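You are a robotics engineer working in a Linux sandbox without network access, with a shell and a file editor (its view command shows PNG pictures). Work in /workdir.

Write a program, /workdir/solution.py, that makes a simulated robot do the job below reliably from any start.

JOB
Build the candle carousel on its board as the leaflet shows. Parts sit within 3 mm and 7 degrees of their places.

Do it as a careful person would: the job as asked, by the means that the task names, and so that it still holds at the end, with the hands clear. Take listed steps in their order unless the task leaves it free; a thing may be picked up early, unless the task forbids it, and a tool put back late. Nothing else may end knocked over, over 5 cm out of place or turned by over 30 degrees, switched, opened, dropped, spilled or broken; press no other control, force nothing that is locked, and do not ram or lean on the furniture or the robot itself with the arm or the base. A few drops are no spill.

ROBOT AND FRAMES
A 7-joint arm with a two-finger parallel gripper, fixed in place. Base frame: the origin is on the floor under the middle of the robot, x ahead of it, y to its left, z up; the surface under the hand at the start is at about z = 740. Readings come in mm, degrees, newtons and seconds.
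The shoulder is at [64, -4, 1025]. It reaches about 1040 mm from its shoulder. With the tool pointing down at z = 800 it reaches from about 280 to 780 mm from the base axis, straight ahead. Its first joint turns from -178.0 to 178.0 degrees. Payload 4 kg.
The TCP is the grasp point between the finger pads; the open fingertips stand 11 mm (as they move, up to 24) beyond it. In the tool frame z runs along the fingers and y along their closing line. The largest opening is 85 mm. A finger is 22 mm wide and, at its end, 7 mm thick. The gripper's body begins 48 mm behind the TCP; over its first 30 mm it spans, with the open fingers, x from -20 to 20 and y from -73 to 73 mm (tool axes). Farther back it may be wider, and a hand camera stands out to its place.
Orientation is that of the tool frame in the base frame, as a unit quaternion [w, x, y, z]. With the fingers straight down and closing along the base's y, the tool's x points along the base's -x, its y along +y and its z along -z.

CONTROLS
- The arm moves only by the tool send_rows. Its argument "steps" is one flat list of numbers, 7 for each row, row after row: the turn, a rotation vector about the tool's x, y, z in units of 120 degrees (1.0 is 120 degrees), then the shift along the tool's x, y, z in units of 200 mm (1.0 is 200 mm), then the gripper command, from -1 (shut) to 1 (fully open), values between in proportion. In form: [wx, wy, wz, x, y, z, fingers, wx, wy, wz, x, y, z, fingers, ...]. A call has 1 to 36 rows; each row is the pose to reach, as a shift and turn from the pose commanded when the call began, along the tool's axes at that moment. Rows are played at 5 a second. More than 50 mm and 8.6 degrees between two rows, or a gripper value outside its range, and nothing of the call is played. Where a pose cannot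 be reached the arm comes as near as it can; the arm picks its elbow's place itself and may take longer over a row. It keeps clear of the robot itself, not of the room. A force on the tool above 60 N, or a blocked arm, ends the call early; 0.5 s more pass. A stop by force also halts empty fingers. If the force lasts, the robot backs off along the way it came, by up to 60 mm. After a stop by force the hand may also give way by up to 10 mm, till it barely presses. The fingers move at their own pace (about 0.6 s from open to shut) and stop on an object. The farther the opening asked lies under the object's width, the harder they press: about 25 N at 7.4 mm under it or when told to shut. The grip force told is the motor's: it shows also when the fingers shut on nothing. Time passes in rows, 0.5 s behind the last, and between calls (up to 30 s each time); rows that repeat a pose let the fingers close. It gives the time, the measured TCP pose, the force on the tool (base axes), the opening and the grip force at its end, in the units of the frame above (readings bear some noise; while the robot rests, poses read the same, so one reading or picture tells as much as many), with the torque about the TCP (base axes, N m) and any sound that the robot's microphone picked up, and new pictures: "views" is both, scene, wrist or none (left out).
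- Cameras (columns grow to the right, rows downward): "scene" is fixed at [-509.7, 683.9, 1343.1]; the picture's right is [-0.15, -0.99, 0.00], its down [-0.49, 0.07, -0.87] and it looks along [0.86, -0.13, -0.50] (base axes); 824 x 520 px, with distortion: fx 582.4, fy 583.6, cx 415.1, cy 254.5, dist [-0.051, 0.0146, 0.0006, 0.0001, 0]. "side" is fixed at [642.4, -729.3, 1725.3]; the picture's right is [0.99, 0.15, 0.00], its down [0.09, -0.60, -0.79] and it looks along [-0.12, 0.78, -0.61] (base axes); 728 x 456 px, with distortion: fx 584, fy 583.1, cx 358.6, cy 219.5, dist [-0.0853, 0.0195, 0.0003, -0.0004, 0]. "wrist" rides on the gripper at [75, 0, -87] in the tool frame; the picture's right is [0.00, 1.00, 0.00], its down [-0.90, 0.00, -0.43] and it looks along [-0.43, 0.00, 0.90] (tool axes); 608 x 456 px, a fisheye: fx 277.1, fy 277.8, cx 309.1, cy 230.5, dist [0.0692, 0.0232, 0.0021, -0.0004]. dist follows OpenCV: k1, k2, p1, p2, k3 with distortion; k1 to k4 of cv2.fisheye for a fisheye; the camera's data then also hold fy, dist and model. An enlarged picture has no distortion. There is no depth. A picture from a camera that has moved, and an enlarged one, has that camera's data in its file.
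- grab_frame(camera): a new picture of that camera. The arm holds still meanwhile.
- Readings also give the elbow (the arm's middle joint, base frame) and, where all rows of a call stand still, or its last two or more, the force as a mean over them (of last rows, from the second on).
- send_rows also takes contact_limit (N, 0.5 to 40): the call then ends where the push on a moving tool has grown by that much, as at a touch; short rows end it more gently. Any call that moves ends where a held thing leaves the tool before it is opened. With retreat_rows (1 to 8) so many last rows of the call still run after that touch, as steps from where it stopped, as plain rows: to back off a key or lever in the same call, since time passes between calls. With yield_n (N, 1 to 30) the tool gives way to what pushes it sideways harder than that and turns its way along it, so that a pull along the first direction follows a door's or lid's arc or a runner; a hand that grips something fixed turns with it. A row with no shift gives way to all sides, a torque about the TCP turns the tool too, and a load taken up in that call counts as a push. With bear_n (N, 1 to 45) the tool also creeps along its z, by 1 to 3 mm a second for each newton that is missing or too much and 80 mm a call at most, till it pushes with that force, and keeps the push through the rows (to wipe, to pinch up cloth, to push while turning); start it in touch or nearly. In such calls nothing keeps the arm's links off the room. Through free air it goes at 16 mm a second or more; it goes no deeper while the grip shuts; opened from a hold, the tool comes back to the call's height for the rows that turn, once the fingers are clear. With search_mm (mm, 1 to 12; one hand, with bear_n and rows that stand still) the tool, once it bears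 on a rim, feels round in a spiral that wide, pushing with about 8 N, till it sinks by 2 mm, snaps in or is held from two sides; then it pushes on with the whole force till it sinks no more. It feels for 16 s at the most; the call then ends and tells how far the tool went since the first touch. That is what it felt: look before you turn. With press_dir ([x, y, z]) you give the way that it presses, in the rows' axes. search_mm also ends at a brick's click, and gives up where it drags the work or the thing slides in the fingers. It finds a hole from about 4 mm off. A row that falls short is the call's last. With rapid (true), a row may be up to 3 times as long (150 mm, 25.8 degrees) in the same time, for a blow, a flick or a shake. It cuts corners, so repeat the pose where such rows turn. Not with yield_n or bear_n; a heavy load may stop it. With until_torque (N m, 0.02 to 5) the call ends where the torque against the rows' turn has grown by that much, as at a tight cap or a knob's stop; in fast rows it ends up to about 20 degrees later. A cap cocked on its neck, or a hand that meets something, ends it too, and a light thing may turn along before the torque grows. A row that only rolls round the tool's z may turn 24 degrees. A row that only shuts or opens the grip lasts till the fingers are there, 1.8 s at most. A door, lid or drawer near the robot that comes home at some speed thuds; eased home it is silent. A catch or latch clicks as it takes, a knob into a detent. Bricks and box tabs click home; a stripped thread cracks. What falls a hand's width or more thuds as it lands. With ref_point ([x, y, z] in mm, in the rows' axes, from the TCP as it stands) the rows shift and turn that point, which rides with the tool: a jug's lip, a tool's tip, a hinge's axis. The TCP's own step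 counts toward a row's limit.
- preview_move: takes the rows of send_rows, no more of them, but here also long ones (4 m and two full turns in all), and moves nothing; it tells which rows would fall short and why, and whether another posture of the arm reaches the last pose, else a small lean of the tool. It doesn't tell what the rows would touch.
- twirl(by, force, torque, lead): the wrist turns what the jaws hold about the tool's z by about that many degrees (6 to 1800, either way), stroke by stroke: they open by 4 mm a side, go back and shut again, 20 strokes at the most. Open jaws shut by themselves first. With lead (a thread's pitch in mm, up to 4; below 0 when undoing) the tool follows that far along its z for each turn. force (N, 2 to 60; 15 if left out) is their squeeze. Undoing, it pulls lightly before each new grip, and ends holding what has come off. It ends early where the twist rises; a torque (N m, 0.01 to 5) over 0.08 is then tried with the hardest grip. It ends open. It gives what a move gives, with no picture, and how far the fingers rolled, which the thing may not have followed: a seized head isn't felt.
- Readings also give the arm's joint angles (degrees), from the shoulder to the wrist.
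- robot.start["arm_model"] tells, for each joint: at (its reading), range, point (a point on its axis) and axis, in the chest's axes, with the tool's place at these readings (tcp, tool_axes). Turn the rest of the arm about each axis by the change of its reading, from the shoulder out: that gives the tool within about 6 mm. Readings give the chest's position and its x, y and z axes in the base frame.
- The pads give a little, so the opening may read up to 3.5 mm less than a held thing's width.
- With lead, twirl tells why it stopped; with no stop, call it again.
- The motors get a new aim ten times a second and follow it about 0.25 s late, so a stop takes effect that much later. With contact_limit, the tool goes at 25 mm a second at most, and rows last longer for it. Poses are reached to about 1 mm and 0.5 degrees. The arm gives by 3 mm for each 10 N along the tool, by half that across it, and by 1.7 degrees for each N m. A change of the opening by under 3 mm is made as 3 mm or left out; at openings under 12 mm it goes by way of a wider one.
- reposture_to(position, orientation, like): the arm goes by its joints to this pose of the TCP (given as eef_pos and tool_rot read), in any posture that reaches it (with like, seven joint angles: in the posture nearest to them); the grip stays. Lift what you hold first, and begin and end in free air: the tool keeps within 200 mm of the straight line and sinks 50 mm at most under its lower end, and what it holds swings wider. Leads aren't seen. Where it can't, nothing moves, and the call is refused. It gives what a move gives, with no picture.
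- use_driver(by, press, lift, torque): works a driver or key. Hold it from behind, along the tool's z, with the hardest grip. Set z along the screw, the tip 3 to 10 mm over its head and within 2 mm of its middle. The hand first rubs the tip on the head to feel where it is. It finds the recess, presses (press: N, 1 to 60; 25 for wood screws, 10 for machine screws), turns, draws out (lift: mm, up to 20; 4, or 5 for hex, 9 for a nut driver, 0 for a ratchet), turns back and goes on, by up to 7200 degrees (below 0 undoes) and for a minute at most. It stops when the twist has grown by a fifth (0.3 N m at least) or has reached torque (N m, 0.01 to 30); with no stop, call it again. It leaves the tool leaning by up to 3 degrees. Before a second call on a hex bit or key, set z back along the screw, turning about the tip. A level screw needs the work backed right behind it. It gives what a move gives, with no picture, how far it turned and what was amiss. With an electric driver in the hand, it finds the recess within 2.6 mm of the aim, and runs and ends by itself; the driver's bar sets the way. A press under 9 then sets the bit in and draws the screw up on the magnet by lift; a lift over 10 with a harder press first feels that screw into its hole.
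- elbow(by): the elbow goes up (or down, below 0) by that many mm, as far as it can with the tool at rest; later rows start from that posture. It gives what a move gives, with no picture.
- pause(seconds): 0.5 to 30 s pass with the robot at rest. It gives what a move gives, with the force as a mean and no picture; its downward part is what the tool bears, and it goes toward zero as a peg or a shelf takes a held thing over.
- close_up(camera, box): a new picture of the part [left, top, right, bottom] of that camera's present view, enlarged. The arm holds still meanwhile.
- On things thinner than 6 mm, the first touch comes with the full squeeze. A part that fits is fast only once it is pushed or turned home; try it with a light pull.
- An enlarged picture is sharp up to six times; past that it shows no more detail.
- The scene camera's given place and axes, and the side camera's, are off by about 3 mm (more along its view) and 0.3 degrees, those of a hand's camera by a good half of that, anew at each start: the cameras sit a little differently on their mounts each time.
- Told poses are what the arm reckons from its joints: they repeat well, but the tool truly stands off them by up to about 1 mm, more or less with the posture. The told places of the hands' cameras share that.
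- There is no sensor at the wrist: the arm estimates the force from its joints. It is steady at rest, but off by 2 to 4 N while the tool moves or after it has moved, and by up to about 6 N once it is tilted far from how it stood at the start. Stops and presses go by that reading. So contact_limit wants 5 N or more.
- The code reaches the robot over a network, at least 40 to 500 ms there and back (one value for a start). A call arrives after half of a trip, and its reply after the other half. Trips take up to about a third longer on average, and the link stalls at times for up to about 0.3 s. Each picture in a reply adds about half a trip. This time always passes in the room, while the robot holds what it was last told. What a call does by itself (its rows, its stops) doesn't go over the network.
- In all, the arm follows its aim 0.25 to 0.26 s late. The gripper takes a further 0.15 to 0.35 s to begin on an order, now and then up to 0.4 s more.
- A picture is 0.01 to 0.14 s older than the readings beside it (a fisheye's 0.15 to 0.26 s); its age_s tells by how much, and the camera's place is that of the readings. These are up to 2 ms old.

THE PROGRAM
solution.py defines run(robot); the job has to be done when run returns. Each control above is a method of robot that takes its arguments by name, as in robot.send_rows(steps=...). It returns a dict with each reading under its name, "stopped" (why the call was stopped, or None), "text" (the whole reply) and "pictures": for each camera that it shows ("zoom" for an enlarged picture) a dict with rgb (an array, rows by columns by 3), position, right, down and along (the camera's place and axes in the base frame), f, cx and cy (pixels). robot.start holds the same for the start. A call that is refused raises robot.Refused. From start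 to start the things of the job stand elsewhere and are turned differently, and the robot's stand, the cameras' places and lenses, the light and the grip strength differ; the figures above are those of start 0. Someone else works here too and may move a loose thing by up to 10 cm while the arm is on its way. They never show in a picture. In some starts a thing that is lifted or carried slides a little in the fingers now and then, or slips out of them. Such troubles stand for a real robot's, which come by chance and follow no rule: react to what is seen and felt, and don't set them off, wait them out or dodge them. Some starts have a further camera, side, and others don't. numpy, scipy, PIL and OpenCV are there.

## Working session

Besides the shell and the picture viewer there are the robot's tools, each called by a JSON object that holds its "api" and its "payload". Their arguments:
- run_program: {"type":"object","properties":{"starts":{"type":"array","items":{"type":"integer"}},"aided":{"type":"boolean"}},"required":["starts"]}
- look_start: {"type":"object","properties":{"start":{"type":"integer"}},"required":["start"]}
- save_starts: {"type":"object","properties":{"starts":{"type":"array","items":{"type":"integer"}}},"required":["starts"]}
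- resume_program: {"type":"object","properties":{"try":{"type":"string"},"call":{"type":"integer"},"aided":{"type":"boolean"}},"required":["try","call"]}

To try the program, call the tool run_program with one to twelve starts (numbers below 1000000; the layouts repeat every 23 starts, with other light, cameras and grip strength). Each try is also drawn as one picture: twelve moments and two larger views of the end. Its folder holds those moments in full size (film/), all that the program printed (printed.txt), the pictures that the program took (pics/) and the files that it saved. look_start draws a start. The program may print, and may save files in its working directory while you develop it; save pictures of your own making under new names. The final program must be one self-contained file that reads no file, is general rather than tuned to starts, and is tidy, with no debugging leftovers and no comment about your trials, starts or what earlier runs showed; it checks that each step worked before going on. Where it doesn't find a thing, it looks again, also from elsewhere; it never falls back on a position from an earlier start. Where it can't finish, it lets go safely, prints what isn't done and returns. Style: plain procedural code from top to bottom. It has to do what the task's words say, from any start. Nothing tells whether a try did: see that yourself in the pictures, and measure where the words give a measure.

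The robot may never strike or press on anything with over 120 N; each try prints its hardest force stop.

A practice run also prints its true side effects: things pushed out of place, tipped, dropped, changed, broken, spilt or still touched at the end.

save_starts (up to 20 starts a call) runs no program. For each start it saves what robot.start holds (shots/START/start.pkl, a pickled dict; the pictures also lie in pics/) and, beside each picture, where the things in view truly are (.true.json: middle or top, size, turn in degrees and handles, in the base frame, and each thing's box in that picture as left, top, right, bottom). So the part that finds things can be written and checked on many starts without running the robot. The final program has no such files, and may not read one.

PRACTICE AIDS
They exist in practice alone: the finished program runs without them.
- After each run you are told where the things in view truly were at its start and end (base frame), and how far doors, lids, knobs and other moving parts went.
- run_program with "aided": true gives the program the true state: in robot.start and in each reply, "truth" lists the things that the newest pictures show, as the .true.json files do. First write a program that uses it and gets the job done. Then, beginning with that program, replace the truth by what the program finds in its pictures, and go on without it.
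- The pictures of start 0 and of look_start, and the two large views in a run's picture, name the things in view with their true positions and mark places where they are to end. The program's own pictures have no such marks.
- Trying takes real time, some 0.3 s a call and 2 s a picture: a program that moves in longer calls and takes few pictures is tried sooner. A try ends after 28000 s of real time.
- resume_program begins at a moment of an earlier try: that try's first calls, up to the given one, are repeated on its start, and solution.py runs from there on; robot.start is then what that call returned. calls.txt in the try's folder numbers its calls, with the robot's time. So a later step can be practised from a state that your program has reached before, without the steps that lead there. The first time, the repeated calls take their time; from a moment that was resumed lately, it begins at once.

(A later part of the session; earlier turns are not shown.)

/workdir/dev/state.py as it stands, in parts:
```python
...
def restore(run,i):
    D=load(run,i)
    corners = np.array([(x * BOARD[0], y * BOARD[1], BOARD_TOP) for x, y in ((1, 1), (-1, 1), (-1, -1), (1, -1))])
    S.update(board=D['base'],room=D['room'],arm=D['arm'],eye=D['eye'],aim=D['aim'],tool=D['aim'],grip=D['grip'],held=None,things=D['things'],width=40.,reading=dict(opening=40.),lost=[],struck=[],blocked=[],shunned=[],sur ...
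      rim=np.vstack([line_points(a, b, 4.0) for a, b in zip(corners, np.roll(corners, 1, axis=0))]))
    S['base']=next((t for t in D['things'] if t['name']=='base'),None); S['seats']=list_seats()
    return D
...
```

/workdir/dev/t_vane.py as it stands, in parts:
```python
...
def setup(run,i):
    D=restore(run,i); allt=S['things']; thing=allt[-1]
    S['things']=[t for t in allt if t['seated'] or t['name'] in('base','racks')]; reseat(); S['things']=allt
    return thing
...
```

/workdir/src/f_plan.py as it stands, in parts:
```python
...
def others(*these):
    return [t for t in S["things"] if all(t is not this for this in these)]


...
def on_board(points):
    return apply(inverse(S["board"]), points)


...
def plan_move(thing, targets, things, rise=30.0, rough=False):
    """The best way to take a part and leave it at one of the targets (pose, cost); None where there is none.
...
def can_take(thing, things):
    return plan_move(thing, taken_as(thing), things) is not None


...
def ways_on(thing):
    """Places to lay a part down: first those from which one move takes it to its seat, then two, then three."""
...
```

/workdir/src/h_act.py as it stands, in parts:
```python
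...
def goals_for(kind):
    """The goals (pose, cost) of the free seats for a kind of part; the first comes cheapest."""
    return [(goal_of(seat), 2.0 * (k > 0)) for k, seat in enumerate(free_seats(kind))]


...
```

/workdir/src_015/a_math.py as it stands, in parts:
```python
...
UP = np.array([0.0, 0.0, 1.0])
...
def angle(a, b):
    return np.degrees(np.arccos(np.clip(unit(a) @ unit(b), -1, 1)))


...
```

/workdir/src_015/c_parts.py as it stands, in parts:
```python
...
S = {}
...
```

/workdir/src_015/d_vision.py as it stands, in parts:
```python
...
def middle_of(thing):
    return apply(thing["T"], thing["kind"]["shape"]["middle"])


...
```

```bash
cd /workdir && grep -n "fingers missed" runs/015_start52/log.txt | head; awk '/fingers missed/{c++} c<1' runs/015_start52/log.txt | tail -28 | cut -c1-260; cat dev/t_vane.py; cat dev/state.py
```

```text
2962:TROUBLE the fingers missed the vane
2996:TROUBLE the fingers missed the vane
3094:TROUBLE the fingers missed the vane
3177:TROUBLE the fingers missed the vane
travel [274.44 578.39 892.76] [184.46 563.25 880.49] 880.49 [ 98.46  44.55   0.    88.46  52.6   57.37 105.45]
reading 1605.6 [185.46 562.83 880.7 ] [0.1, -5.6, 1.6] 22.1 0.0 [103.1, 44.5, 7.9, 88.7, 47.1, 53.8, 109.1] None []
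   aim error [ 1.  -0.4  0.2] 0.18 13 {'views': 'wrist'}
   peg 10.4
   peg -8.48
inspect vane [-197.82   60.33  -11.23] tilt 34.67 score 0.95 0.96 moved 0.2
   kept 287 inspect
   stands [ -54.8   144.02 -187.76] tilt 37.68
   stands [ -78.55  116.54 -185.73] tilt 37.68
   stands [ -70.69  157.75 -187.65] tilt 37.68
plan vane 12.32 (1.93, 4.39, 6.01) spare 10.0 tilts 37.07 51.82 tcp in part [  9.15 -26.19   6.  ]
travel [184.46 563.25 880.49] [308.9  521.21 827.23] 1027.23 [  49.2    64.73    0.     49.74  -29.25   89.49 -108.64]
reading 1619.1 [243.76 516.73 969.1 ] [-2.8, -2.2, 2.1] 22.1 0.0 [84.2, 46.0, 22.7, 54.8, -6.7, 92.1, 14.3] None []
   aim error [ 0.9  0.5 -0.5] 0.28 27 {}
reading 1626.1 [309.26 521.03 827.1 ] [1.5, -2.7, 4.0] 22.1 0.1 [56.3, 65.4, 19.9, 50.1, -45.0, 94.8, -101.8] None []
   aim error [ 0.4 -0.2 -0.1] 0.21 32 {}
last look vane painted 0.96 share 0.97 moved 1.37
   kept 288 last
reading 1627.5 [303.16 521.43 821.4 ] [0.1, -3.0, 1.2] 22.1 0.0 [57.9, 64.1, 20.3, 53.4, -44.3, 91.7, -100.8] None []
   aim error [ 1.  -0.  -0.6] 0.17 3 {}
reading 1630.1 [280.66 523.73 792.6 ] [-0.7, -2.4, 3.7] 22.1 0.0 [59.5, 64.7, 19.3, 58.3, -45.2, 86.8, -98.8] None []
   aim error [0.5 0.3 0.3] 0.41 10 {'contact_limit': 10}
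reading 1631.7 [281.36 525.43 797.5 ] [-0.2, -2.2, 8.6] 0.0 26.1 [59.4, 64.4, 19.3, 57.9, -45.3, 87.1, -99.0] None []
   aim error [1.2 2.  5.2] 0.4 3 {}
reading 1633.7 [281.56 525.33 797.6 ] [-0.7, -3.4, 2.3] 26.0 0.1 [59.4, 64.4, 19.3, 57.9, -45.2, 87.2, -99.1] None []
   aim error [1.4 1.9 5.3] 0.4 3 {}
reading 1635.8 [306.76 520.63 828.9 ] [-3.1, -2.0, 1.4] 26.0 0.1 [57.2, 63.6, 19.7, 52.9, -43.8, 92.3, -101.0] None []
   aim error [ 0.6 -0.1 -0.1] 0.13 8 {}
exec(open('/workdir/dev/state.py').read())
import time
def log(*a): pass
def setup(run,i):
    D=restore(run,i); allt=S['things']; thing=allt[-1]
    S['things']=[t for t in allt if t['seated'] or t['name'] in('base','racks')]; reseat(); S['things']=allt
    return thing
if sys.argv[0].endswith('t_vane.py'):
  for arg in sys.argv[1:]:
    run,i=arg.split(':'); thing=setup(run,i); k=thing['kind']; t0=time.time()
    print(arg,'up',thing['T'][2,:3],'x dir on board',(inverse(S['board'])@thing['T'])[:3,0],'can_take',can_take(thing,others(thing)),'alone',can_take(thing,[S['base']]))
  for r in k['rests']:
    print('rest up',r[2,:3],'tilt',round(angle(r[:3,2],UP)),'usual',min(angle(r[2,:3],u) for u in k['ups'])<15, 'weight h',round(-apply(r,k['shape']['corners']-k['weight'])[:,2].min(),1))
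exec(open('/workdir/dev/show.py').read().split("if __name__")[0])
for f in ('e_arm','f_plan','g_look','h_act'): exec(compile(open(f'/workdir/src/{f}.py').read(),f,'exec'))
exec(open('/workdir/dev/why.py').read())
def keep(*a): pass
def restore(run,i):
    D=load(run,i)
    corners = np.array([(x * BOARD[0], y * BOARD[1], BOARD_TOP) for x, y in ((1, 1), (-1, 1), (-1, -1), (1, -1))])
    S.update(board=D['base'],room=D['room'],arm=D['arm'],eye=D['eye'],aim=D['aim'],tool=D['aim'],grip=D['grip'],held=None,things=D['things'],width=40.,reading=dict(opening=40.),lost=[],struck=[],blocked=[],shunned=[],surveys=0,unsure=False,
      rim=np.vstack([line_points(a, b, 4.0) for a, b in zip(corners, np.roll(corners, 1, axis=0))]))
    S['base']=next((t for t in D['things'] if t['name']=='base'),None); S['seats']=list_seats()
    return D
def reseat(tol=12):
    """assigns the restored seated things to seats (by nearest pose)"""
    for t in S['things']:
        if t['name']=='base' : t['seat']=None
    for seat in S['seats']:
        if carrier(seat) is None: continue
        g=goal_of(seat); c=[t for t in S['things'] if t['kind'] is seat['kind'] and t['seat'] is None and np.linalg.norm(t['T'][:3,3]-g[:3,3])<tol]
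        if c: seat['thing']=c[0]; c[0]['seat']=seat
```

```bash
cd /workdir && cat src/c_parts.py; cat dev/show.py
```

```text
# ---------------------------------------------------------------- the kit and the hand

RED, GREEN, WOOD, BROWN, TEAL, BLUE, METAL, WHITE, HOLE = range(9)
PAINTS = np.array([  # hue from, to, fading over; its drift with saturation; least saturation; least chroma
    [-8, 6, 4, 20, 0.30, 0.08], [100, 162, 12, 0, 0.30, 0.05], [28, 57, 3, -15, 0.15, 0.20],
    [8, 25, 4, 0, 0.13, 0.06], [170, 197, 8, 0, 0.18, 0.08], [203, 222, 6, 0, 0.12, 0.05]]
    + 3 * [[0, 0, 1, 0, 1, 1]], np.float32)
BOARD = (380.0, 164.0)
BOARD_TOP, TABLE_TOP = -18.0, -30.0
RACKS = [(150, 320, 101, 131, 4), (150, 320, 19, 45, -6), (278, 328, -97, -47, -2), (-372, -105, 24, 46, -2),
         (95, 104, -13, 13, -8), (-104, -95, -13, 13, -8), (-13, 13, 95, 104, -8), (-13, 13, -104, -95, -8)]
X_AXIS, Y_AXIS = np.eye(3)[:2]
S = {}


def hole(radius, z, x=0.0, y=0.0, side=1):
    return HOLE, circle(radius, z, x, y), side * UP


def tip_reach(width):
    """How far the fingertips stand beyond the TCP at this opening."""
    return np.sqrt(57.15 ** 2 - (width / 2 - 4.9) ** 2) - 32.5


def hand_boxes(width):
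    """Boxes (x, y, z ranges) round the half of the hand on the tool's +y; the camera comes last."""
    h, t = width / 2, tip_reach(width)
    return np.array([
        (-11, 11, h, h + 7, t - 38, t), (-7.5, 7.5, h, h + 13.5, t - 38, t - 5),
        (-15, 15, h, h + 17, t - 58, t - 37), (-15, 15, h + 10, h + 32, t - 62, t - 43),
        (-20, 20, h, 52 + 0.27 * width, -50, t - 50), (-20, 20, 0, 62 + 0.15 * width, -100, -48),
        (-39, 39, 0, 43, -170, -98), (-48, 48, 0, 48, -350, -170), (-55, -29, 0, 18, -121, -82),
        (35, 79, 0, 46, -168, -134), (38, 98, 0, 18, -125, -82)], float)


def resting_turns(kind):
    """Rotations in which the part lies steady on a flat top."""
    corners = kind["shape"]["corners"] - kind["weight"]
    found = [UP] if kind["name"] == "tree" else []
    for up in -unit(np.unique(ConvexHull(corners).equations[:, :3].round(4), axis=0)):
        near = circle(0.1, 1, count=24) @ swing(UP, up).T
        if kind["round"]:
            up = np.array([np.hypot(up[0], up[1]), 0, up[2]])
            near = np.array([turn("y", a)[:3, :3] @ up for a in (-5, 5)])
        heights = -(unit(np.vstack([up, near])) @ corners.T).min(1)
        if heights.argmin() == 0 and all(angle(up, twin[:3, :3] @ other) > 12 for other in found for twin in kind["twins"]):
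            found.append(up)
    return [pose(swing(up, UP)) for up in found]


def patch(width, axis, x=(0, 0), y=(0, 0), z=(0, 0), cost=0.0):
    """A place to grip: the points where the pads touch, seen along the closing axis."""
    points = np.stack(np.meshgrid(*[np.linspace(a, b, int(b - a) + 1) for a, b in (x, y, z)]), -1)
    return dict(width=width, axis=axis, points=points.reshape(-1, 3), cost=cost)


def describe(name, paint, pieces, marks=(), twins=1, weight=(0, 0, 0), **more):
    """twins: in how many turns about its z the part looks the same; 0 for any."""
    kind = dict(name=name, paint=paint, shape=make_shape(pieces, marks), round=twins not in (1, 2), count=twins,
                twins=[turn("z", 360 * k / max(twins, 1)) for k in range(max(twins, 1))],
                weight=np.array(weight, float), outlines={}, turns={}, **more)
    cloud = kind["shape"]["cloud"]
    kind["cloud"] = cloud[thinned(cloud, 3.0)]
    if name == "beam":
        kind["twins"] += [T @ shift(0, 0, 11) @ turn("x", 180) for T in kind["twins"]]
    kind["rests"] = resting_turns(kind) if "holds" in more else [np.eye(4)]
    S["kinds"][name] = kind
    return kind


def describe_kit():
    """Shapes of the parts. number: how many the kit has. sink: how deep a part goes into its seat.
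    ups: which way is up in the part as it commonly lies. squeeze: how far the fingers may shut on
    a soft part. The base's origin is the middle of its top."""
    S["kinds"] = {}
    corner = 94.8 / np.cos(np.pi / 8)
    octagon = [(corner * np.cos(a), corner * np.sin(a)) for a in np.radians(22.5 + 45 * np.arange(8))]
    describe("base", BROWN, [(BROWN, prism(octagon, -18, 0))],
             [hole(8.35, -1), hole(5.2, -1, 66), hole(5.2, -1, -66)]
             + [(METAL, circle(19.6, -1, x, y), UP) for x in (-50, 50) for y in (-50, 50)], 2, ups=[UP])
    describe("racks", TEAL, [(TEAL, block(*r[:4], BOARD_TOP, r[4])) for r in RACKS])

    slot = np.array([(16, -2.55, 14.2), (26, -2.55, 14.2), (26, 2.55, 14.2), (16, 2.55, 14.2)])
    describe("hub", RED, [(RED, lathe((29.7, 0), (29.7, 16))), (RED, lathe((9, 16), (9, 35.5), (3.2, 39))),
                          (RED, lathe((3.2, 39), (5.7, 45), (0.8, 52)))],
             [(HOLE, apply(turn("z", a), slot), UP) for a in range(0, 360, 60)], 6, (0, 0, 10),
             holds=[patch(18, Y_AXIS, z=(19, 35.5)), patch(59.4, Y_AXIS, z=(1, 15), cost=1.5)],
             number=1, sink=26, ups=[UP])
    describe("post", RED, [(WOOD, lathe((4.2, 0), (5, 1), (5, 13))), (RED, lathe((8.9, 13), (8.9, 21.5), (7.2, 25))),
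                           (RED, lathe((7.2, 25), (7.9, 30), (7.9, 111), (7.2, 116))),
                           (RED, lathe((7.2, 116), (8.9, 119.5), (8.9, 128))),
                           (WOOD, lathe((4, 128), (4, 140.8), (3.2, 142)))], twins=0, weight=(0, 0, 70),
             holds=[patch(17.8, Y_AXIS, z=(119.5, 128)), patch(15.8, Y_AXIS, z=(80, 102), cost=0.3)],
             number=2, sink=13, ups=[X_AXIS])
    skin = describe("tealight", RED, [(METAL, lathe((18.9, 0), (18.9, 18)))], [(RED, circle(18.2, 17.9), UP)],
                    0, (0, 0, 9), holds=[patch(37.8, Y_AXIS, z=(0, 18))], number=4, sink=6, ups=[UP],
                    squeeze=2.5)["shape"]["skin"]
    skin[skin[:, 5] > 0.9, 6] = RED
    describe("tree", GREEN, [(WOOD, lathe((2.2, 0), (3, 0.8), (3, 8))), (WOOD, lathe((7, 8), (7, 16))),
                             (GREEN, lathe((13.35, 16), (13.35, 21.2), (7.5, 33.7))),
                             (GREEN, lathe((11.3, 33.7), (11.3, 39.3), (5.2, 51.4))),
                             (GREEN, lathe((8.8, 51.4), (8.8, 58.1), (0.7, 74)))], twins=0, weight=(0, 0, 34),
             holds=[patch(22.6, Y_AXIS, z=(33.7, 39.3)), patch(26.7, Y_AXIS, z=(16, 21.2), cost=0.3),
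                    patch(17.6, Y_AXIS, z=(51.4, 58.1), cost=1.0)],
             number=3, sink=8, ups=[UP, X_AXIS])
    describe("turntable", WHITE, [(WOOD, lathe((7, 0), (8, 1), (8, 14.6))), (WHITE, lathe((45.7, 14.6), (45.7, 25))),
                                  (WHITE, lathe((10, 25), (10, 47)))],
             [hole(3.2, 24.1, *(turn("z", a)[:2, 0] * 30.8)) for a in (0, 120, 240)]
             + [hole(3.1, 45.2), (WHITE, circle(45.7, 25), UP)], 3, (0, 0, 20),
             holds=[patch(20, Y_AXIS, z=(28, 46)), patch(16, Y_AXIS, z=(1, 12), cost=1.5),
                    patch(10.4, UP, x=(30, 44), y=(-7, 7), z=(19.8, 19.8), cost=2.5)],
             number=1, sink=10, ups=[UP])
    outline = [(a * x, b * y) for a in (1, -1) for b in (1, -1) for x, y in ((81.7, 6), (75.7, 12))]
    describe("beam", BROWN, [(BROWN, prism(outline, 0, 11))],
             [hole(r, 5.5 + side * z, x, side=side) for side in (1, -1)
              for r, z, x in ((4.5, 4, 66), (4.5, 4, -66), (3.35, 4.5, 0))], 2, (0, 0, 5.5),
             holds=[patch(24, Y_AXIS, x=(x - 9, x + 9), z=(1, 10), cost=abs(x) / 40) for x in (0, -20, 20, -40, 40)]
             + [patch(11, UP, x=(-9, 9), y=(-11, 11), z=(5.5, 5.5), cost=1.5)], number=1, sink=14, ups=[UP])
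    describe("spindle", WOOD, [(WOOD, lathe((1.25, 0), (2.75, 3), (2.75, 120))),
                               (WOOD, lathe((5, 120), (7.5, 124), (7.5, 138))),
                               (WOOD, lathe((7.5, 138), (19, 144), (19, 148))),
                               (WOOD, lathe((4, 148), (4, 172.5), (3.1, 174)))], twins=0, weight=(0, 0, 95),
             holds=[patch(8, Y_AXIS, z=(153, 172))]
             + [patch(5.5, Y_AXIS, z=(z - 10, z + 10), cost=(130 - z) / 60) for z in (100, 75, 50, 25)],
             number=1, sink=109, ups=[X_AXIS])
    half = [(22, 5.55), (89.5, 19.8), (93, 19.3), (96.7, 16.4), (100.5, 8.1), (102.2, 0)]
    blade = apply(shift(0, 0, 5.9) @ turn("x", 30), prism(half + [(x, -y) for x, y in half[:-1]], -0.9, 0.9))
    peg = np.vstack([block(-4.5, 4.5, -2.3, 2.3, -13, 0), block(-3.8, 3.8, -1.6, 1.6, -14, -13)])
    describe("vane", WOOD, [(WOOD, block(-5, 28, -4.9, 4.9, 0, 12)), (WOOD, peg), (WOOD, blade)], weight=(38, 0, 5),
             holds=[patch(9.8, Y_AXIS, x=(-1, 17), z=(1, 11)), patch(12, UP, x=(10, 27), y=(-4, 4), z=(6, 6), cost=0.5)],
             number=6, sink=14, ups=[(0.1, -0.97, 0.2), (-0.13, -0.64, 0.76), (0, 0.3, -0.95)])
# usage: show.py run idx... -> v/s.png
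import sys,glob
exec(open('/workdir/dev/lib.py').read())
np.set_printoptions(suppress=True,precision=2,linewidth=250)
def kit():
    import os
    describe_kit(); return S['kinds']
K=kit()
def load(run,i):
    D=pickle.load(open(glob.glob(f'/workdir/runs/{run}/keep/{int(i):03d}_*')[0],'rb'))
    S['mount'],S['grey']=D['mount'],D['grey']
    vs=[]
    for v in D['views']:
        v=dict(v,levels=[cv2.imdecode(v['jpg'],1)],maps={})
        for _ in range(3): v['levels'].append(cv2.pyrDown(v['levels'][-1]))
        vs.append(v)
    D['views']=vs; D['things']=[dict(t,kind=K[t['name']],seat=None,tries=0) for t in D['things']]
    return D
if __name__=='__main__' and sys.argv[0].endswith('show.py'):
    ims=[]; run=sys.argv[1]; f=1; cols=3
    for a in sys.argv[2:]:
        if a.startswith('f='): f=float(a[2:]); continue
        if a.startswith('c='): cols=int(a[2:]); continue
        if '_start' in a: run=a; continue
        raw=a.endswith('r'); D=load(run,a.rstrip('r'))
        for v in D['views']:
            im=draw(v,[] if raw else [t for t in D['things'] if t['name']!='racks'])
            cv2.putText(im,f"{run[4:]} {a} {D['tag']}",(4,14),0,.5,(0,255,255),1,cv2.LINE_AA); ims.append(im)
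    sheet(ims,'/workdir/v/s.png',min(cols,len(ims)),f)
```

```bash
cd /workdir && cat > dev/t_chain.py <<'EOF'
# t_chain.py run:idx ... : offline: which plan does the inspected vane get
exec(open('/workdir/dev/t_vane.py').read().split("if sys.argv")[0])
S['reading']={'opening':40.,'joint angles':[0]*7}
for arg in sys.argv[1:]:
    run,i=arg.split(':'); thing=setup(run,i); k=thing['kind']; t0=time.time()
    S['reading']={'opening':40.,'joint angles':[0]*7}
    msg=f"{arg} at {on_board(middle_of(thing)).round()} up {thing['T'][2,:3]}"
    plan=plan_move(thing,goals_for(k),others(thing),k['sink']+15.)
    def d(p): return f"cost {p['cost']:.1f} parts {np.round(p['parts'],1)} w {p['width']} tilts {angle(p['tool'][:3,2],-UP):.0f} {angle(p['place'][:3,2],-UP):.0f} tcp {p['G'][:3,3].round()}"
    if plan: msg+=' DIRECT '+d(plan)
    elif can_take(thing,others(thing)):
        for n,targets in enumerate(ways_on(thing)):
            plan=plan_move(thing,targets,others(thing))
            if plan: msg+=f" VIA{n} up {targets[plan['target']][0][2,:3]} "+d(plan); break
        else: msg+=' NO CHAIN'
    else: msg+=' CANT TAKE'
    print(msg,f'[{time.time()-t0:.0f}s]',flush=True)
EOF
for r in 015_start49 015_start52 015_start55 015_start56 015_start59 015_start61 015_start64 015_start46 015_start58; do echo $r; dev/lg2 $r | grep -E "^inspect vane" | grep -vE "tilt [0-4]\.[0-9]+ " | awk '{print}' | sed 's/ score.*#/ #/' | cut -c14-80 | awk '{k=int($(NF-1)/12)" "substr($0,1,4)} !(k in s){s[k]=1; print}' | tr '\n' ';'; echo; done
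```

```text
015_start49
[-307.69 -25.04 -6.99] tilt 80.52 #202;[-308.55 -95.12 -5.85] tilt 167.93 #240;[-288.31 -92.47 -7.91] tilt 152.42 #241;[-270.74 -91.77 -5.92] tilt 167.98 #242;[-268.81 -78.48 -3.33] tilt 115.18 #250;[-267.29 -81.47 -20.33] tilt 99.19 #252;[-271.71 -93.98 -7.91] tilt 152.42 #253;[-271.2 -90.83 -5.93] tilt 168.6 #254;[-270.29 -58.94 -5.89] tilt 122.97 #259;[-270.04 -59.27 2.21] tilt 134.4 #261;[-267.01 -57.84 0.19] tilt 133.85 #271;[-275.95 -57.74 -11.53] tilt 62.86 #274;[-276.97 -46.21 -10.03] tilt 28.41 #276;[-284.65 -69.63 -5.3 ] tilt 88.49 #278;
015_start52
[-192.11 81.42 1.32] tilt 91.98 #178;[-160.08 15.86 1.39] tilt 154.04 #207;[-271.32 -101.68 -7.54] tilt 80.59 #210;[-294.66 -98.35 -11.7 ] tilt 35.66 #214;[-84.64 208.76 -15.44] tilt 149.61 #252;[-74.54 218.69 -18.33] tilt 167.18 #254;[-197.85 60.2 -11.12] tilt 34.76 #286;[-173.6 -25.48 -6.67] tilt 167.87 #291;[-188.02 -45.56 -8.26] tilt 152.48 #292;[-196.5 -60.84 -7.09] tilt 166.91 #296;[-61.6 231.91 -20.23] tilt 153.39 #299;[-47.41 240.42 -20.18] tilt 152.8 #300;
015_start55
[109.66 -10.77 5.24] tilt 79.59 #222;[-147.79 72.5 1.85] tilt 92.05 #226;[195.68 -84.06 -7.18] tilt 80.33 #230;[189.75 -82.48 -7.12] tilt 80.45 #254;[-197.06 -117.11 -7.19] tilt 80.7 #308;[213.18 -101.35 -7.18] tilt 80.34 #318;[196.79 -82.89 -11.22] tilt 36.5 #322;[-170.55 1.09 -6.19] tilt 80.34 #377;[180.8 -95.48 -7.34] tilt 80.5 #381;[182.19 -97.67 -7.3 ] tilt 80.56 #385;[196.36 -84.38 -10.99] tilt 35.63 #389;
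015_start56
[-85.97 91.6 1.62] tilt 166.19 #192;[-92.03 96.69 -7.96] tilt 152.34 #193;[-112.86 101.25 -8.17] tilt 152.57 #194;[-231.75 74.2 -6.94] tilt 80.43 #240;[-231.56 81.8 -8.45] tilt 120.23 #242;[-230.27 82.33 -1.7 ] tilt 141.66 #245;[-231.36 80.83 -6.97] tilt 153.34 #251;[-232.25 77.78 -7.52] tilt 159.11 #254;
015_start59
[137.83 -27.56 0.68] tilt 149.23 #308;[147.61 -32.03 -7.19] tilt 151.67 #309;[170.42 -34.79 -7.37] tilt 152.36 #310;[-30.98 121.39 -6.7 ] tilt 80.5 #336;[176.32 -43.04 -5.83] tilt 88.15 #341;[174.81 -52.79 -1.98] tilt 165.17 #343;[171.26 -28.09 -7.34] tilt 151.28 #344;[173.05 -31.93 -15.97] tilt 87.18 #346;[182.62 -43.51 -6.61] tilt 167.48 #348;[185.89 -53.34 -1.43] tilt 90.18 #349;[182.32 -46.95 -7.76] tilt 152.14 #352;[183.28 -55.93 -1.37] tilt 78.95 #353;[178.14 -48.59 -16.41] tilt 148.14 #355;
015_start61
[-129.27 23.79 -4.1 ] tilt 34.12 #218;[-102.88 136.36 -8.69] tilt 153.79 #268;[-112.25 124.54 -5.96] tilt 88.47 #269;[-111.62 118.45 -0.74] tilt 142.16 #271;[-98.27 136.07 -9.23] tilt 153.33 #272;[-107.79 125.1 -5.8 ] tilt 88.43 #273;[-95.15 137.47 -8.8 ] tilt 153.46 #276;[-93.59 137.51 -8.88] tilt 154.12 #280;[-105.37 116.3 -5.98] tilt 54.28 #283;[-87.6 140.73 -7.35] tilt 171.09 #284;
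015_start64
[-186.59 88.59 2.39] tilt 169.58 #186;[-180.55 97.97 -1.87] tilt 149.65 #187;[-174.41 100.08 -8.48] tilt 151.27 #188;[-159.41 101.18 -10.59] tilt 135.88 #217;[-156.21 99.96 -19.41] tilt 127.72 #219;[-163.39 102.94 -6.51] tilt 167.52 #221;[-155.71 100.88 1.06] tilt 155.78 #223;[-163.64 103.34 -7.55] tilt 152.66 #224;[-145.78 101.79 -11.83] tilt 154.72 #226;[-149.55 105.03 -8.15] tilt 163.94 #228;
015_start46
[-107.32 81.71 -10.67] tilt 32.72 #234;[-194.95 65.82 0.16] tilt 64.01 #270;[-312. -45.31 -7.11] tilt 80.3 #284;[-195.26 -97.95 -10.95] tilt 34.1 #320;[-350.73 80.22 -15.22] tilt 15.22 #327;[-196.86 -131.58 -5.8 ] tilt 97.96 #363;[-196.39 -127.13 -11.07] tilt 36.72 #367;
015_start58
[-309.03 -174.65 -20.14] tilt 7.96 #179;[-357.3 152.09 -16.83] tilt 29.2 #186;
```

```bash
cd /workdir && (timeout 560 python dev/t_chain.py 015_start49:202 015_start49:240 015_start49:241 015_start52:207 015_start52:252 015_start52:286 015_start52:178 015_start55:222 015_start55:226 015_start55:230 > /tmp/a.txt 2>&1 &) ; timeout 560 python dev/t_chain.py 015_start56:192 015_start56:194 015_start56:240 015_start59:308 015_start59:310 015_start61:268 015_start61:269 015_start64:186 015_start64:188 015_start55:377; sleep 5; cat /tmp/a.txt
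```

```text
015_start56:192 at [-86.  92.   2.] up [ 0.16  0.18 -0.97] VIA1 up [-0.    0.21 -0.98] cost 16.9 parts [ 1.   0.1 15.7] w 9.8 tilts 14 12 tcp [  8.   0. -19.] [7s]
015_start56:194 at [-113.  101.   -8.] up [-0.09  0.45 -0.89] VIA1 up [-0.    0.21 -0.98] cost 17.6 parts [ 1.1  0.7 15.8] w 9.8 tilts 28 19 tcp [  6.   0. -21.] [6s]
015_start56:240 at [-232.   74.   -7.] up [ 0.11 -0.98  0.17] CANT TAKE [0s]
015_start59:308 at [138. -28.   1.] up [ 0.12  0.5  -0.86] VIA0 up [ 1. -0.  0.] cost 17.2 parts [ 2.5  2.6 12.1] w 9.8 tilts 29 60 tcp [ 22.   0. -19.] [5s]
015_start59:310 at [170. -35.  -7.] up [-0.09  0.45 -0.89] VIA0 up [ 1. -0.  0.] cost 17.7 parts [ 2.5  3.1 12. ] w 9.8 tilts 38 60 tcp [ 22.   0. -19.] [3s]
015_start61:268 at [-103.  136.   -9.] up [-0.13  0.42 -0.9 ] VIA1 up [-0.    0.21 -0.98] cost 17.2 parts [ 0.7  0.7 15.8] w 9.8 tilts 26 12 tcp [  3.   0. -19.] [4s]
015_start61:269 at [-112.  125.   -6.] up [0.13 0.99 0.03] NO CHAIN [5s]
015_start64:186 at [-187.   89.    2.] up [-0.15  0.09 -0.98] VIA1 up [-0.    0.21 -0.98] cost 17.9 parts [ 0.5  0.5 16.9] w 9.8 tilts 10 12 tcp [  8.   0. -19.] [5s]
015_start64:188 at [-174.  100.   -8.] up [-0.09  0.47 -0.88] VIA1 up [-0.    0.21 -0.98] cost 19.6 parts [ 0.7  2.  17. ] w 9.8 tilts 17 12 tcp [ 13.   0. -19.] [7s]
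015_start55:377 at [-171.    1.   -6.] up [ 0.11 -0.98  0.17] VIA1 up [ 0.1  -0.98  0.2 ] cost 15.9 parts [1.3 5.3 9.4] w 12 tilts 23 15 tcp [ 25. -25.   6.] [10s]
015_start49:202 at [-308.  -25.   -7.] up [ 0.11 -0.98  0.16] VIA0 up [-0.13 -0.64  0.76] cost 7.3 parts [1.3 0.7 5.3] w 12 tilts 23 50 tcp [ 12. -25.   6.] [5s]
015_start49:240 at [-309.  -95.   -6.] up [-0.    0.21 -0.98] VIA0 up [1. 0. 0.] cost 14.7 parts [ 2.9  1.1 10.7] w 9.8 tilts 46 45 tcp [ 25.   0. -18.] [4s]
015_start49:241 at [-288.  -92.   -8.] up [-0.09  0.45 -0.89] VIA0 up [ 1. -0. -0.] cost 16.4 parts [ 2.6  3.  10.7] w 9.8 tilts 52 45 tcp [ 24.   0. -17.] [4s]
015_start52:207 at [-160.   16.    1.] up [ 0.15  0.41 -0.9 ] VIA1 up [-0.    0.21 -0.98] cost 20.7 parts [ 0.8  0.5 19.3] w 9.8 tilts 25 19 tcp [ 15.   0. -20.] [9s]
015_start52:252 at [-85. 209. -15.] up [-0.18  0.47 -0.86] VIA1 up [ 0.    0.21 -0.98] cost 19.9 parts [ 0.8  2.6 16.4] w 9.8 tilts 17 19 tcp [  1.   0. -20.] [5s]
015_start52:286 at [-198.   60.  -11.] up [-0.15 -0.55  0.82] VIA0 up [-0.13 -0.64  0.76] cost 12.0 parts [1.9 4.1 6. ] w 12 tilts 47 52 tcp [  9. -26.   6.] [5s]
015_start52:178 at [-192.   81.    1.] up [-0.04 -1.   -0.03] VIA0 up [-0.13 -0.64  0.76] cost 12.8 parts [ 1.6  0.7 10.5] w 12 tilts 13 50 tcp [ 17. -26.   6.] [7s]
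015_start55:222 at [110. -11.   5.] up [ 0.34 -0.92  0.18] VIA0 up [-0.13 -0.64  0.76] cost 8.4 parts [1.3 1.7 5.5] w 12 tilts 37 50 tcp [ 12. -25.   6.] [7s]
015_start55:226 at [-148.   72.    2.] up [-0.04 -1.   -0.04] VIA0 up [-0.13 -0.64  0.76] cost 8.3 parts [1.6 0.7 6.1] w 12 tilts 13 50 tcp [ 17. -26.   6.] [5s]
015_start55:230 at [196. -84.  -7.] up [ 0.1  -0.98  0.17] VIA0 up [-0.13 -0.64  0.76] cost 7.0 parts [1.6 0.3 5.1] w 12 tilts 23 50 tcp [ 17. -26.   6.] [5s]
```

```bash
cd /workdir && dev/tl 015_start55 62 | cut -c1-110; echo ------; dev/tl 015_start49 200 | grep -nE "TROUBLE|DROP" | head -30
```

```text
inspect vane [189.75 -82.48 -7.12] tilt 80.45 score 0.89 0.9 #254
plan vane 7.18 (1.59, 0.27, 5.32) 23.17 49.53
DROP vane [216. -119. 118.] tilt 81.6 t 1586.8
TROUBLE the vane has slipped out of the fingers #257
inspect vane [-216.95 81.41 -1.39] tilt 2.21 score 0.97 0.98 #279
plan vane 0.84 (0.48, 0.13, 0.22) 2.21 0.48
DROP vane [63. 33. 228.] tilt 0.65 t 1681.1
TROUBLE the vane has slipped out of the fingers
inspect vane [-197.06 -117.11 -7.19] tilt 80.7 score 0.95 0.95 #308
not in its place vane [-196.19 -125.71 -10.49] -1
inspect vane [-196.83 -116.85 -7.71] tilt 80.48 score 0.88 0.89 #309
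TROUBLE the hand can't get at the vane
inspect vane [-197.12 -117.25 -7.14] tilt 80.38 score 0.91 0.93 #310
inspect vane [-197.45 -117.07 -7.11] tilt 80.48 score 0.88 0.88 #311
TROUBLE the hand can't get at the vane
inspect vane [-197.37 -116.96 -7.27] tilt 80.47 score 0.87 0.87 #312
inspect vane [-197.02 -117.14 -7.3 ] tilt 80.32 score 0.9 0.87 #313
TROUBLE the hand can't get at the vane
inspect vane [-197.47 -117.24 -7.07] tilt 80.6 score 0.89 0.91 #314
inspect vane [-197.19 -117.26 -6.87] tilt 80.34 score 0.89 0.91 #315
TROUBLE the hand can't get at the vane
inspect vane [-197.38 -117.57 -7.11] tilt 80.33 score 0.9 0.92 #316
inspect vane [-197.1 -117.64 -7.38] tilt 80.61 score 0.91 0.93 #317
TROUBLE the hand can't get at the vane
inspect vane [213.18 -101.35 -7.18] tilt 80.34 score 0.9 0.92 #318
plan vane 7.28 (1.59, 0.35, 5.35) 23.2 49.53
laid vane 0.71
inspect vane [196.79 -82.89 -11.22] tilt 36.5 score 0.93 0.92 #322
plan vane 2.15 (0.82, 0.73, 0.61) 35.14 14.82
insert vane (0.0, 0.0) height -0.5 force [1.0, -0.5, 4.4] side [0.1 0.28]
inspect vane [-263.22 80.85 -1.45] tilt 2.25 score 0.95 0.98 #329
plan vane 0.85 (0.48, 0.16, 0.21) 2.25 0.07
insert vane (0.0, 0.0) height -0.56 force [1.7, 0.5, 5.5] side [-0.02 0.71]
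inspect vane [-308.93 81.11 -1.21] tilt 1.57 score 0.96 0.97 #336
plan vane 1.72 (0.8, 0.38, 0.54) 13.93 15.04
insert vane (0.0, 0.0) height -0.34 force [2.2, -0.9, 1.8] side [0.91 0.56]
inspect vane [-354.87 80.67 -1.21] tilt 2.22 score 0.97 0.98 #343
plan vane 2.43 (0.8, 0.39, 1.24) 13.71 14.79
DROP vane [-214. 33. 235.] tilt 16.84 t 2114.2
TROUBLE the vane has slipped out of the fingers #346
inspect vane [-170.55 1.09 -6.19] tilt 80.34 score 0.9 0.88 #377
plan vane 15.91 (1.3, 5.25, 9.35) 23.1 14.64
laid vane 1.09
inspect vane [180.8 -95.48 -7.34] tilt 80.5 score 0.89 0.9 #381
plan vane 7.91 (1.59, 0.32, 6.01) 23.16 49.53
TROUBLE no room to lay the vane down
laid vane 1.42
inspect vane [182.19 -97.67 -7.3 ] tilt 80.56 score 0.83 0.84 #385
plan vane 7.91 (1.59, 0.31, 6.01) 22.94 49.53
laid vane 0.55
inspect vane [196.36 -84.38 -10.99] tilt 35.63 score 0.92 0.89 #389
plan vane 2.8 (0.8, 0.69, 1.32) 34.1 15.29
insert vane (0.0, 0.0) height 0.93 force [-0.9, 0.1, 5.9] side [-0.51 0.87]
inspect vane [-197.58 -117.27 -7.07] tilt 80.41 score 0.91 0.9 #396
inspect vane [-197.25 -117.24 -6.78] tilt 80.53 score 0.91 0.92 #397
TROUBLE the hand can't get at the vane
inspect vane [-196.94 -117.51 -7.26] tilt 80.22 score 0.89 0.9 #398
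inspect vane [-197.3 -117.24 -6.88] tilt 80.28 score 0.89 0.9 #399
TROUBLE the hand can't get at the vane
inspect vane [-197.44 -117.2 -7.11] tilt 80.27 score 0.88 0.88 #400
inspect vane [-197.01 -117.27 -7.13] tilt 80.34 score 0.89 0.89 #401
TROUBLE the hand can't get at the vane
------
6:TROUBLE the tealight has slipped out of the fingers
16:DROP tealight [-50. -50. 47.] tilt 0.16 t 236.7
17:TROUBLE the tealight has slipped out of the fingers
25:DROP turntable [86. 11. 62.] tilt 0.85 t 366.1
26:TROUBLE the turntable has slipped out of the fingers
53:DROP post [235. 114. 86.] tilt 0.16 t 814.0
54:TROUBLE the post could not be lifted
55:TROUBLE something lies where the post was to be laid
56:TROUBLE something lies where the post was to be laid
62:DROP beam [-1. 0. 144.] tilt 0.2 t 938.6
63:TROUBLE the beam has slipped out of the fingers
83:TROUBLE the vane has slipped out of the fingers #205
98:TROUBLE the vane is not where it was seen
103:TROUBLE the vane is not where it was seen
110:TROUBLE the vane is not where it was seen
115:TROUBLE the vane is not where it was seen
123:TROUBLE the vane is not where it was seen
130:TROUBLE the vane is not where it was seen
```

```bash
cd /workdir && dev/lg 015_start55 | grep -n -E "found vane|DROP vane|TROUBLE the vane|not in its|kept.*(search|survey)" | cut -c1-260 | tail -32; python - <<'EOF'
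import sys; sys.argv=['x']
exec(open('/workdir/dev/state.py').read())
D=restore('015_start55',308)
for t in S['things']:
    if t['name']=='vane': print(on_board(middle_of(t)).round(), t['T'][2,:3], t.get('score'), t['seated'])
EOF
python dev/show.py 015_start55 308 f=0.7 c=2
```

```text
366:DROP vane [-126. 81. 218.] tilt 4.12 t 1163.6
367:TROUBLE the vane has slipped out of the fingers
432:DROP vane [69. -16. 224.] tilt 0.55 t 1268.4
433:TROUBLE the vane has slipped out of the fingers
525:DROP vane [196. -84. 23.] tilt 80.28 t 1495.3
526:TROUBLE the vane has slipped out of the fingers #232
582:DROP vane [216. -119. 118.] tilt 81.6 t 1586.8
583:TROUBLE the vane has slipped out of the fingers #257
642:DROP vane [63. 33. 228.] tilt 0.65 t 1681.1
643:TROUBLE the vane has slipped out of the fingers
698:not in its place vane [-196.19 -125.71 -10.49] -1
854:DROP vane [-214. 33. 235.] tilt 16.84 t 2114.2
855:TROUBLE the vane has slipped out of the fingers #346
[-354.   83.   -1.] [-0.03 -0.05  1.  ] 0.9786961822928827 False
[-308.   83.   -1.] [-0.03 -0.04  1.  ] 0.9748922757895904 False
[-262.   83.    0.] [-0.04 -0.04  1.  ] 0.9672131147540983 False
[-196. -126.  -10.] [-0.13 -0.63  0.76] 0.9104259824004927 False
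[ 214. -100.   -8.] [ 0.11 -0.98  0.15] 0.9579122094671756 False
[-197. -117.   -7.] [ 0.1  -0.98  0.16] 0.9516412428684957 False
```

```bash
cd /workdir && sed -n 230,450p src/d_vision.py
```

```text
    angles = np.arange(-180 / kind["count"], 180 / kind["count"], 3 if kind["round"] else 45)
    turns, scores = [T @ turn("z", a) for a in angles], -np.abs(angles) / 100
    for view in views:
        light = np.log(view["levels"][0].max(2) + 20.0)
        points = np.array([[apply(A, ring) for ring in (inside, outside)] for A in turns])
        seen = in_sight(view, points.reshape(-1, 3), things).reshape(len(turns), 2, -1).all(1)
        p = np.clip(project(view, points).round().astype(int), 0, view["size"] - 1)
        values = light[p[..., 1], p[..., 0]]
        scores += (np.clip(values[:, 1] - values[:, 0], -0.6, 0.6) * seen).sum(1)
    return turns[scores.argmax()]


# ---------------------------------------------------------------- searching pictures for parts

def template(kind, eye):
    """Outline points in the part's own paint and their outward directions, roughly as seen from eye."""
    key = tuple(np.rint(unit(eye - kind["shape"]["middle"]) * 4).astype(int))
    if key not in kind["outlines"]:
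        rows = outline_points(kind["shape"], kind["shape"]["middle"] + 280 * unit(np.add(key, 0.01)), 120)
        rows = rows[(rows[:, 6] == kind["paint"]) & (rows[:, 7] == 0)]
        if len(rows) < 12:
            rows = np.c_[np.tile(kind["shape"]["middle"], (12, 1)), np.zeros((12, 5))]
        kind["outlines"][key] = rows[np.linspace(0, len(rows), 48, endpoint=False).astype(int), :6]
    return kind["outlines"][key]


def either_side(view, kind, poses, rows):
    """Pixels just inside and just outside the outline, for many poses at once."""
    X = rows[..., :3] @ poses[:, :3, :3].transpose(0, 2, 1) + poses[:, None, :3, 3]
    u = project(view, X)
    n = unit(project(view, X + rows[..., 3:6] @ poses[:, :3, :3].transpose(0, 2, 1)) - u)
    return u - 2.2 * n, u + 3.0 * n


def contrast(kind, inside, outside):
    gain = 5 if kind["paint"] == WHITE else 1.5
    return np.clip(gain * (inside - outside), -0.3, 1) * np.minimum(2 * inside, 1) * 0.75 + 0.25 * inside


def search_turns(kind, any_way):
    """Ways in which a loose part commonly lies, or may lie at all, about a point in its paint,
    with that point's height over the support."""
    shape = kind["shape"]
    skin = shape["skin"][shape["skin"][:, 6] == kind["paint"], :3]
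    anchor = np.array([60, 0, 6]) if kind["name"] == "vane" else skin.mean(0)
    turns, heights = [], []
    for rest in kind["rests"]:
        if not any_way and min(angle(rest[2, :3], up) for up in kind["ups"]) > 15:
            continue
        span = np.linalg.norm(apply(rest, shape["corners"] - anchor)[:, :2], axis=1).max()
        if kind["round"] and abs(rest[2, 2]) > 0.99:
            leans = [(0, 0)] + [(a, yaw) for a in (18, 36) for yaw in range(0, 360, 40) if shape["radius"] < 55]
            ways = [turn("z", yaw) @ turn("y", a) @ rest for a, yaw in leans]
        else:
            whole = {"base": 45, "beam": 180}.get(kind["name"], 360)
            ways = [turn("z", yaw) @ rest for yaw in np.arange(0, whole, min(230 / span, 20))]
        turns += [T @ shift(*-anchor) for T in ways]
        heights += [-apply(rest, shape["corners"] - anchor)[:, 2].min()] * len(ways)
    return np.array(turns), np.array(heights)


def sightings(kind, view, allowed, level, any_way):
    """Rough poses, each with a score, of what looks like the part in one view.
    allowed tells which points of the plane z = level are to be searched."""
    if any_way not in kind["turns"]:
        kind["turns"][any_way] = search_turns(kind, any_way)
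    turns, heights = kind["turns"][any_way]
    like, eye = paint_map(view, kind["paint"]), camera(view)[:3, 3]
    flat = np.pad(like, 400).ravel()
    spacing = 4 if kind["paint"] == WHITE else 3
    pixels = np.argwhere(like[::spacing, ::spacing] > 130)[:, ::-1] * spacing
    points = on_level(view, pixels, level + 10)
    pixels = pixels[allowed(points) & in_sight(view, points)] if len(pixels) else pixels
    tiles = pixels // 36 @ [1, 100]
    found = []
    for tile in np.unique(tiles):
        seeds = pixels[tiles == tile]
        if len(seeds) < 3:
            continue
        middle = seeds.mean(0, keepdims=True)
        poses = turns.copy()
        poses[:, :3, 3] += on_level(view, middle, level + heights)
        eyes = np.einsum("kji,kj->ki", poses[:, :3, :3], eye - poses[:, :3, 3])
        rows = np.array([template(kind, e) for e in eyes])
        inside, outside = (np.rint(np.clip(p - middle, -399, 399)).astype(np.int32) @ np.int32([1, like.shape[1] + 800])
                           for p in either_side(view, kind, poses, rows))
        at = ((seeds + 400) @ [1, like.shape[1] + 800]).astype(np.int32)
        rough = flat[at[:, None, None] + inside[:, ::4]].sum(2, np.int16)
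        rough -= flat[at[:, None, None] + outside[:, ::4]].sum(2, np.int16) // 2
        i, k = np.unravel_index(np.argsort(-rough, axis=None)[:500], rough.shape)
        scores = contrast(kind, flat[at[i, None] + inside[k]] / 255, flat[at[i, None] + outside[k]] / 255).mean(1)
        for best in np.argsort(-scores)[:40:4]:
            if scores[best] > 0.4:
                place = on_level(view, seeds[i[best], None], level + heights[k[best]])[0]
                found.append((scores[best], moved(turns[k[best]], place), view))
    return found


def settle(kind, T, views, things, along):
    """Random search near a rough pose for the best contrast in all views; along is the line of
    sight on which it was found."""
    chance = np.random.default_rng(1)
    middle, best = kind["shape"]["middle"], 0.0
    for spread in (1.0, 0.6, 0.35):
        poses = np.repeat(T[None], 200, 0)
        pivot = apply(T, middle)
        R = Rotation.from_rotvec(chance.normal(size=(200, 3)) * spread * [0.16, 0.16, 0.05]).as_matrix()
        by = (chance.normal(size=(200, 3)) * 1.5 + chance.normal(size=(200, 1)) * 10 * along) * spread
        R[:20] = np.eye(3)
        by[:20] = np.linspace(-27, 30, 20)[:, None] * along * spread
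        poses[:, :3, :3] = R @ T[:3, :3]
        poses[:, :3, 3] = pivot + by - poses[:, :3, :3] @ middle
        total, count = np.zeros(200), 8
        for view in views:
            rows = template(kind, apply(inverse(T), camera(view)[:3, 3]))
            rows = rows[in_sight(view, apply(T, rows[:, :3]), things)]
            inside, outside = (read_map(view, kind["paint"], p) for p in either_side(view, kind, poses, rows))
            total, count = total + contrast(kind, inside, outside).sum(1), count + len(rows)
        T, best = poses[total.argmax()], total.max() / count
    return T, best


def middle_of(thing):
    return apply(thing["T"], thing["kind"]["shape"]["middle"])


def gap(kind, A, B):
    """How far the part's body lies apart in two poses, whichever way round a round part is."""
    shape = kind["shape"]
    if kind["round"]:
        ends = shape["middle"] + np.outer([-1, 1], UP) * shape["radius"] * 0.8
        return np.linalg.norm(apply(A, ends) - apply(B, ends), axis=1).max()
    corners = shape["corners"][::4]
    return min(np.linalg.norm(apply(A, corners) - apply(B @ twin, corners), axis=1).max() for twin in kind["twins"])


def doubles(thing, other, views):
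    """Whether a part lies in another one, or shows in the very same place in all the views."""
    skin, shape = thing["kind"]["shape"]["skin"], other["kind"]["shape"]
    X = apply(thing["T"], skin[::len(skin) // 100 + 1, :3])
    points = apply(inverse(other["T"]), X)
    if np.linalg.norm(points - shape["middle"], axis=1).min() > shape["radius"] + 30:
        return False
    if np.mean(np.min([depth_outside(s, points) for s in shape["solids"]], axis=0) < 2.0) > 0.35:
        return True
    return thing["kind"]["paint"] == other["kind"]["paint"] and all(
        behind_things(v, X + 60 * unit(X - camera(v)[:3, 3]), [other]).mean() > 0.7 for v in views)


def best_views(views, point, count=3):
    near = [v for v in views if in_sight(v, point[None])[0] and unit(camera(v)[:3, 3] - point)[2] > 0.55]
    return sorted(near, key=lambda v: np.linalg.norm(camera(v)[:3, 3] - point))[:count]


def judged(kind, T, views, things, reach=5.0):
    """A part fitted from a rough pose, with its score."""
    T, share = fit(kind, T, views, things, reach, most=90)
    if kind["count"] > 2 and share > 0.3:
        T, share = fit(kind, turned_to_marks(kind, T, views, things), views, things, 3.0, most=90)
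    return dict(kind=kind, T=T, score=share * min(filled(kind, T, views, things) / 0.8, 1), seat=None, tries=0)


def detect(kind, views, things, areas, floor, guesses=(), any_way=False):
    """All that passes for the part in the views and is none of the known things, best first.
    areas: pairs of a test for the points to search and about how high the part's support lies there.
    floor: gives the height of the ground under points."""
    rough = []
    for view, (allowed, level) in itertools.product(views, areas):
        def its_own(points, view=view, allowed=allowed):
            distances = [np.linalg.norm(points - camera(v)[:3, 3], axis=1) + 999 * ~in_sight(v, points) for v in views]
            mine = np.linalg.norm(points - camera(view)[:3, 3], axis=1)
            unknown = ~behind_things(view, points - 30 * unit(camera(view)[:3, 3] - points),
                                     [t for t in things if t["kind"]["paint"] == kind["paint"]])
            return allowed(points) & unknown & (mine < 1.08 * np.min(distances, axis=0))
        rough += sightings(kind, view, its_own, level, any_way)
    rough = [(2.0, T, None) for T in guesses] + sorted(rough, key=lambda r: -r[0])
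    tried, found = [], []
    for score, T, view in rough:
        middle = apply(T, kind["shape"]["middle"])
        near = best_views(views, middle)
        crowd = [t for t in found if np.linalg.norm(middle_of(t) - middle) < 25]
        if (not near or len(tried) > 55 + 15 * len(areas) + len(guesses) or len(crowd) > 3 or any(t["score"] > 0.9 for t in crowd)
                or any(gap(kind, T, other) < 9 for other in tried)):
            continue
        tried.append(T)
        if view is not None:
            T, score = settle(kind, T, near, things, unit(camera(view)[:3, 3] - middle))
        if score > 0.42:
            found.append(judged(kind, T, near, things))
        log("   try", kind["name"], middle.round(), round(score, 2), round(found[-1]["score"], 2) if score > 0.42 else "")  # DBG
    kept = []
    for thing in sorted(found, key=lambda t: -t["score"]):
        near, points = best_views(views, middle_of(thing)), apply(thing["T"], kind["cloud"])
        if (thing["score"] > 0.4 and (points[:, 2] - floor(points)).min() > -14
                and not any(doubles(thing, other, near) for other in kept + list(things))):
            kept.append(thing)
    return kept


def calibrate(base, views):
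    """Fits the base's pose and the hand camera's true place on its mount together, from views of
    the base with the hand turned in different ways. Gives the share of the outline that fits."""
    stiffness = 1 / np.r_[9, 9, 9, 0.05, 0.05, 3, 1.5, 1.5, 1.5, 0.2, 0.2, 0.2, np.full(3 * len(views), 0.35)] ** 2
    drift = np.zeros((len(views), 3))
    for reach in (7, 5, 4, 3, 2, 1.4, 1, 0.8, 0.8):
        T, terms = base["T"], []
        for k, view in enumerate(views):
            X, N, offset, trust, size = find_edges(view, moved(T, drift[k]), seen_outline(base["kind"], T, view, (), 400), reach)
            sideways = N @ camera(view)[:3, :3]
            J = np.zeros((len(X), len(stiffness)))
            J[:, :3], J[:, 3:6], J[:, 12 + 3 * k:15 + 3 * k] = N, np.radians(np.cross(X - T[:3, 3], N)), N
            J[:, 6:9], J[:, 9:12] = -sideways, -np.radians(np.cross(apply(inverse(camera(view)), X), sideways))
            terms.append((J, offset, trust, size))
        J, offset, trust, size = map(np.concatenate, zip(*terms))
        scale = np.maximum(0.35 * reach, np.hypot(size, 0.15))
        pull = -np.r_[0, 0, 0, np.degrees(rotvec(swing(UP, T[:3, 2])))[:2], 0, S["mount"][:3, 3],
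                      np.degrees(rotvec(S["mount"][:3, :3])), drift.ravel()]
        x = solve_step(J, offset, 0.3 * trust / scale ** 2, scale, stiffness, pull)
        base["T"], drift = nudged(T, T[:3, 3], x), drift + x[12:].reshape(-1, 3)
        S["mount"] = S["mount"] @ pose(spin(np.radians(x[9:12])), x[6:9])
    return np.mean(np.abs(offset - J @ x) < 0.5)
```

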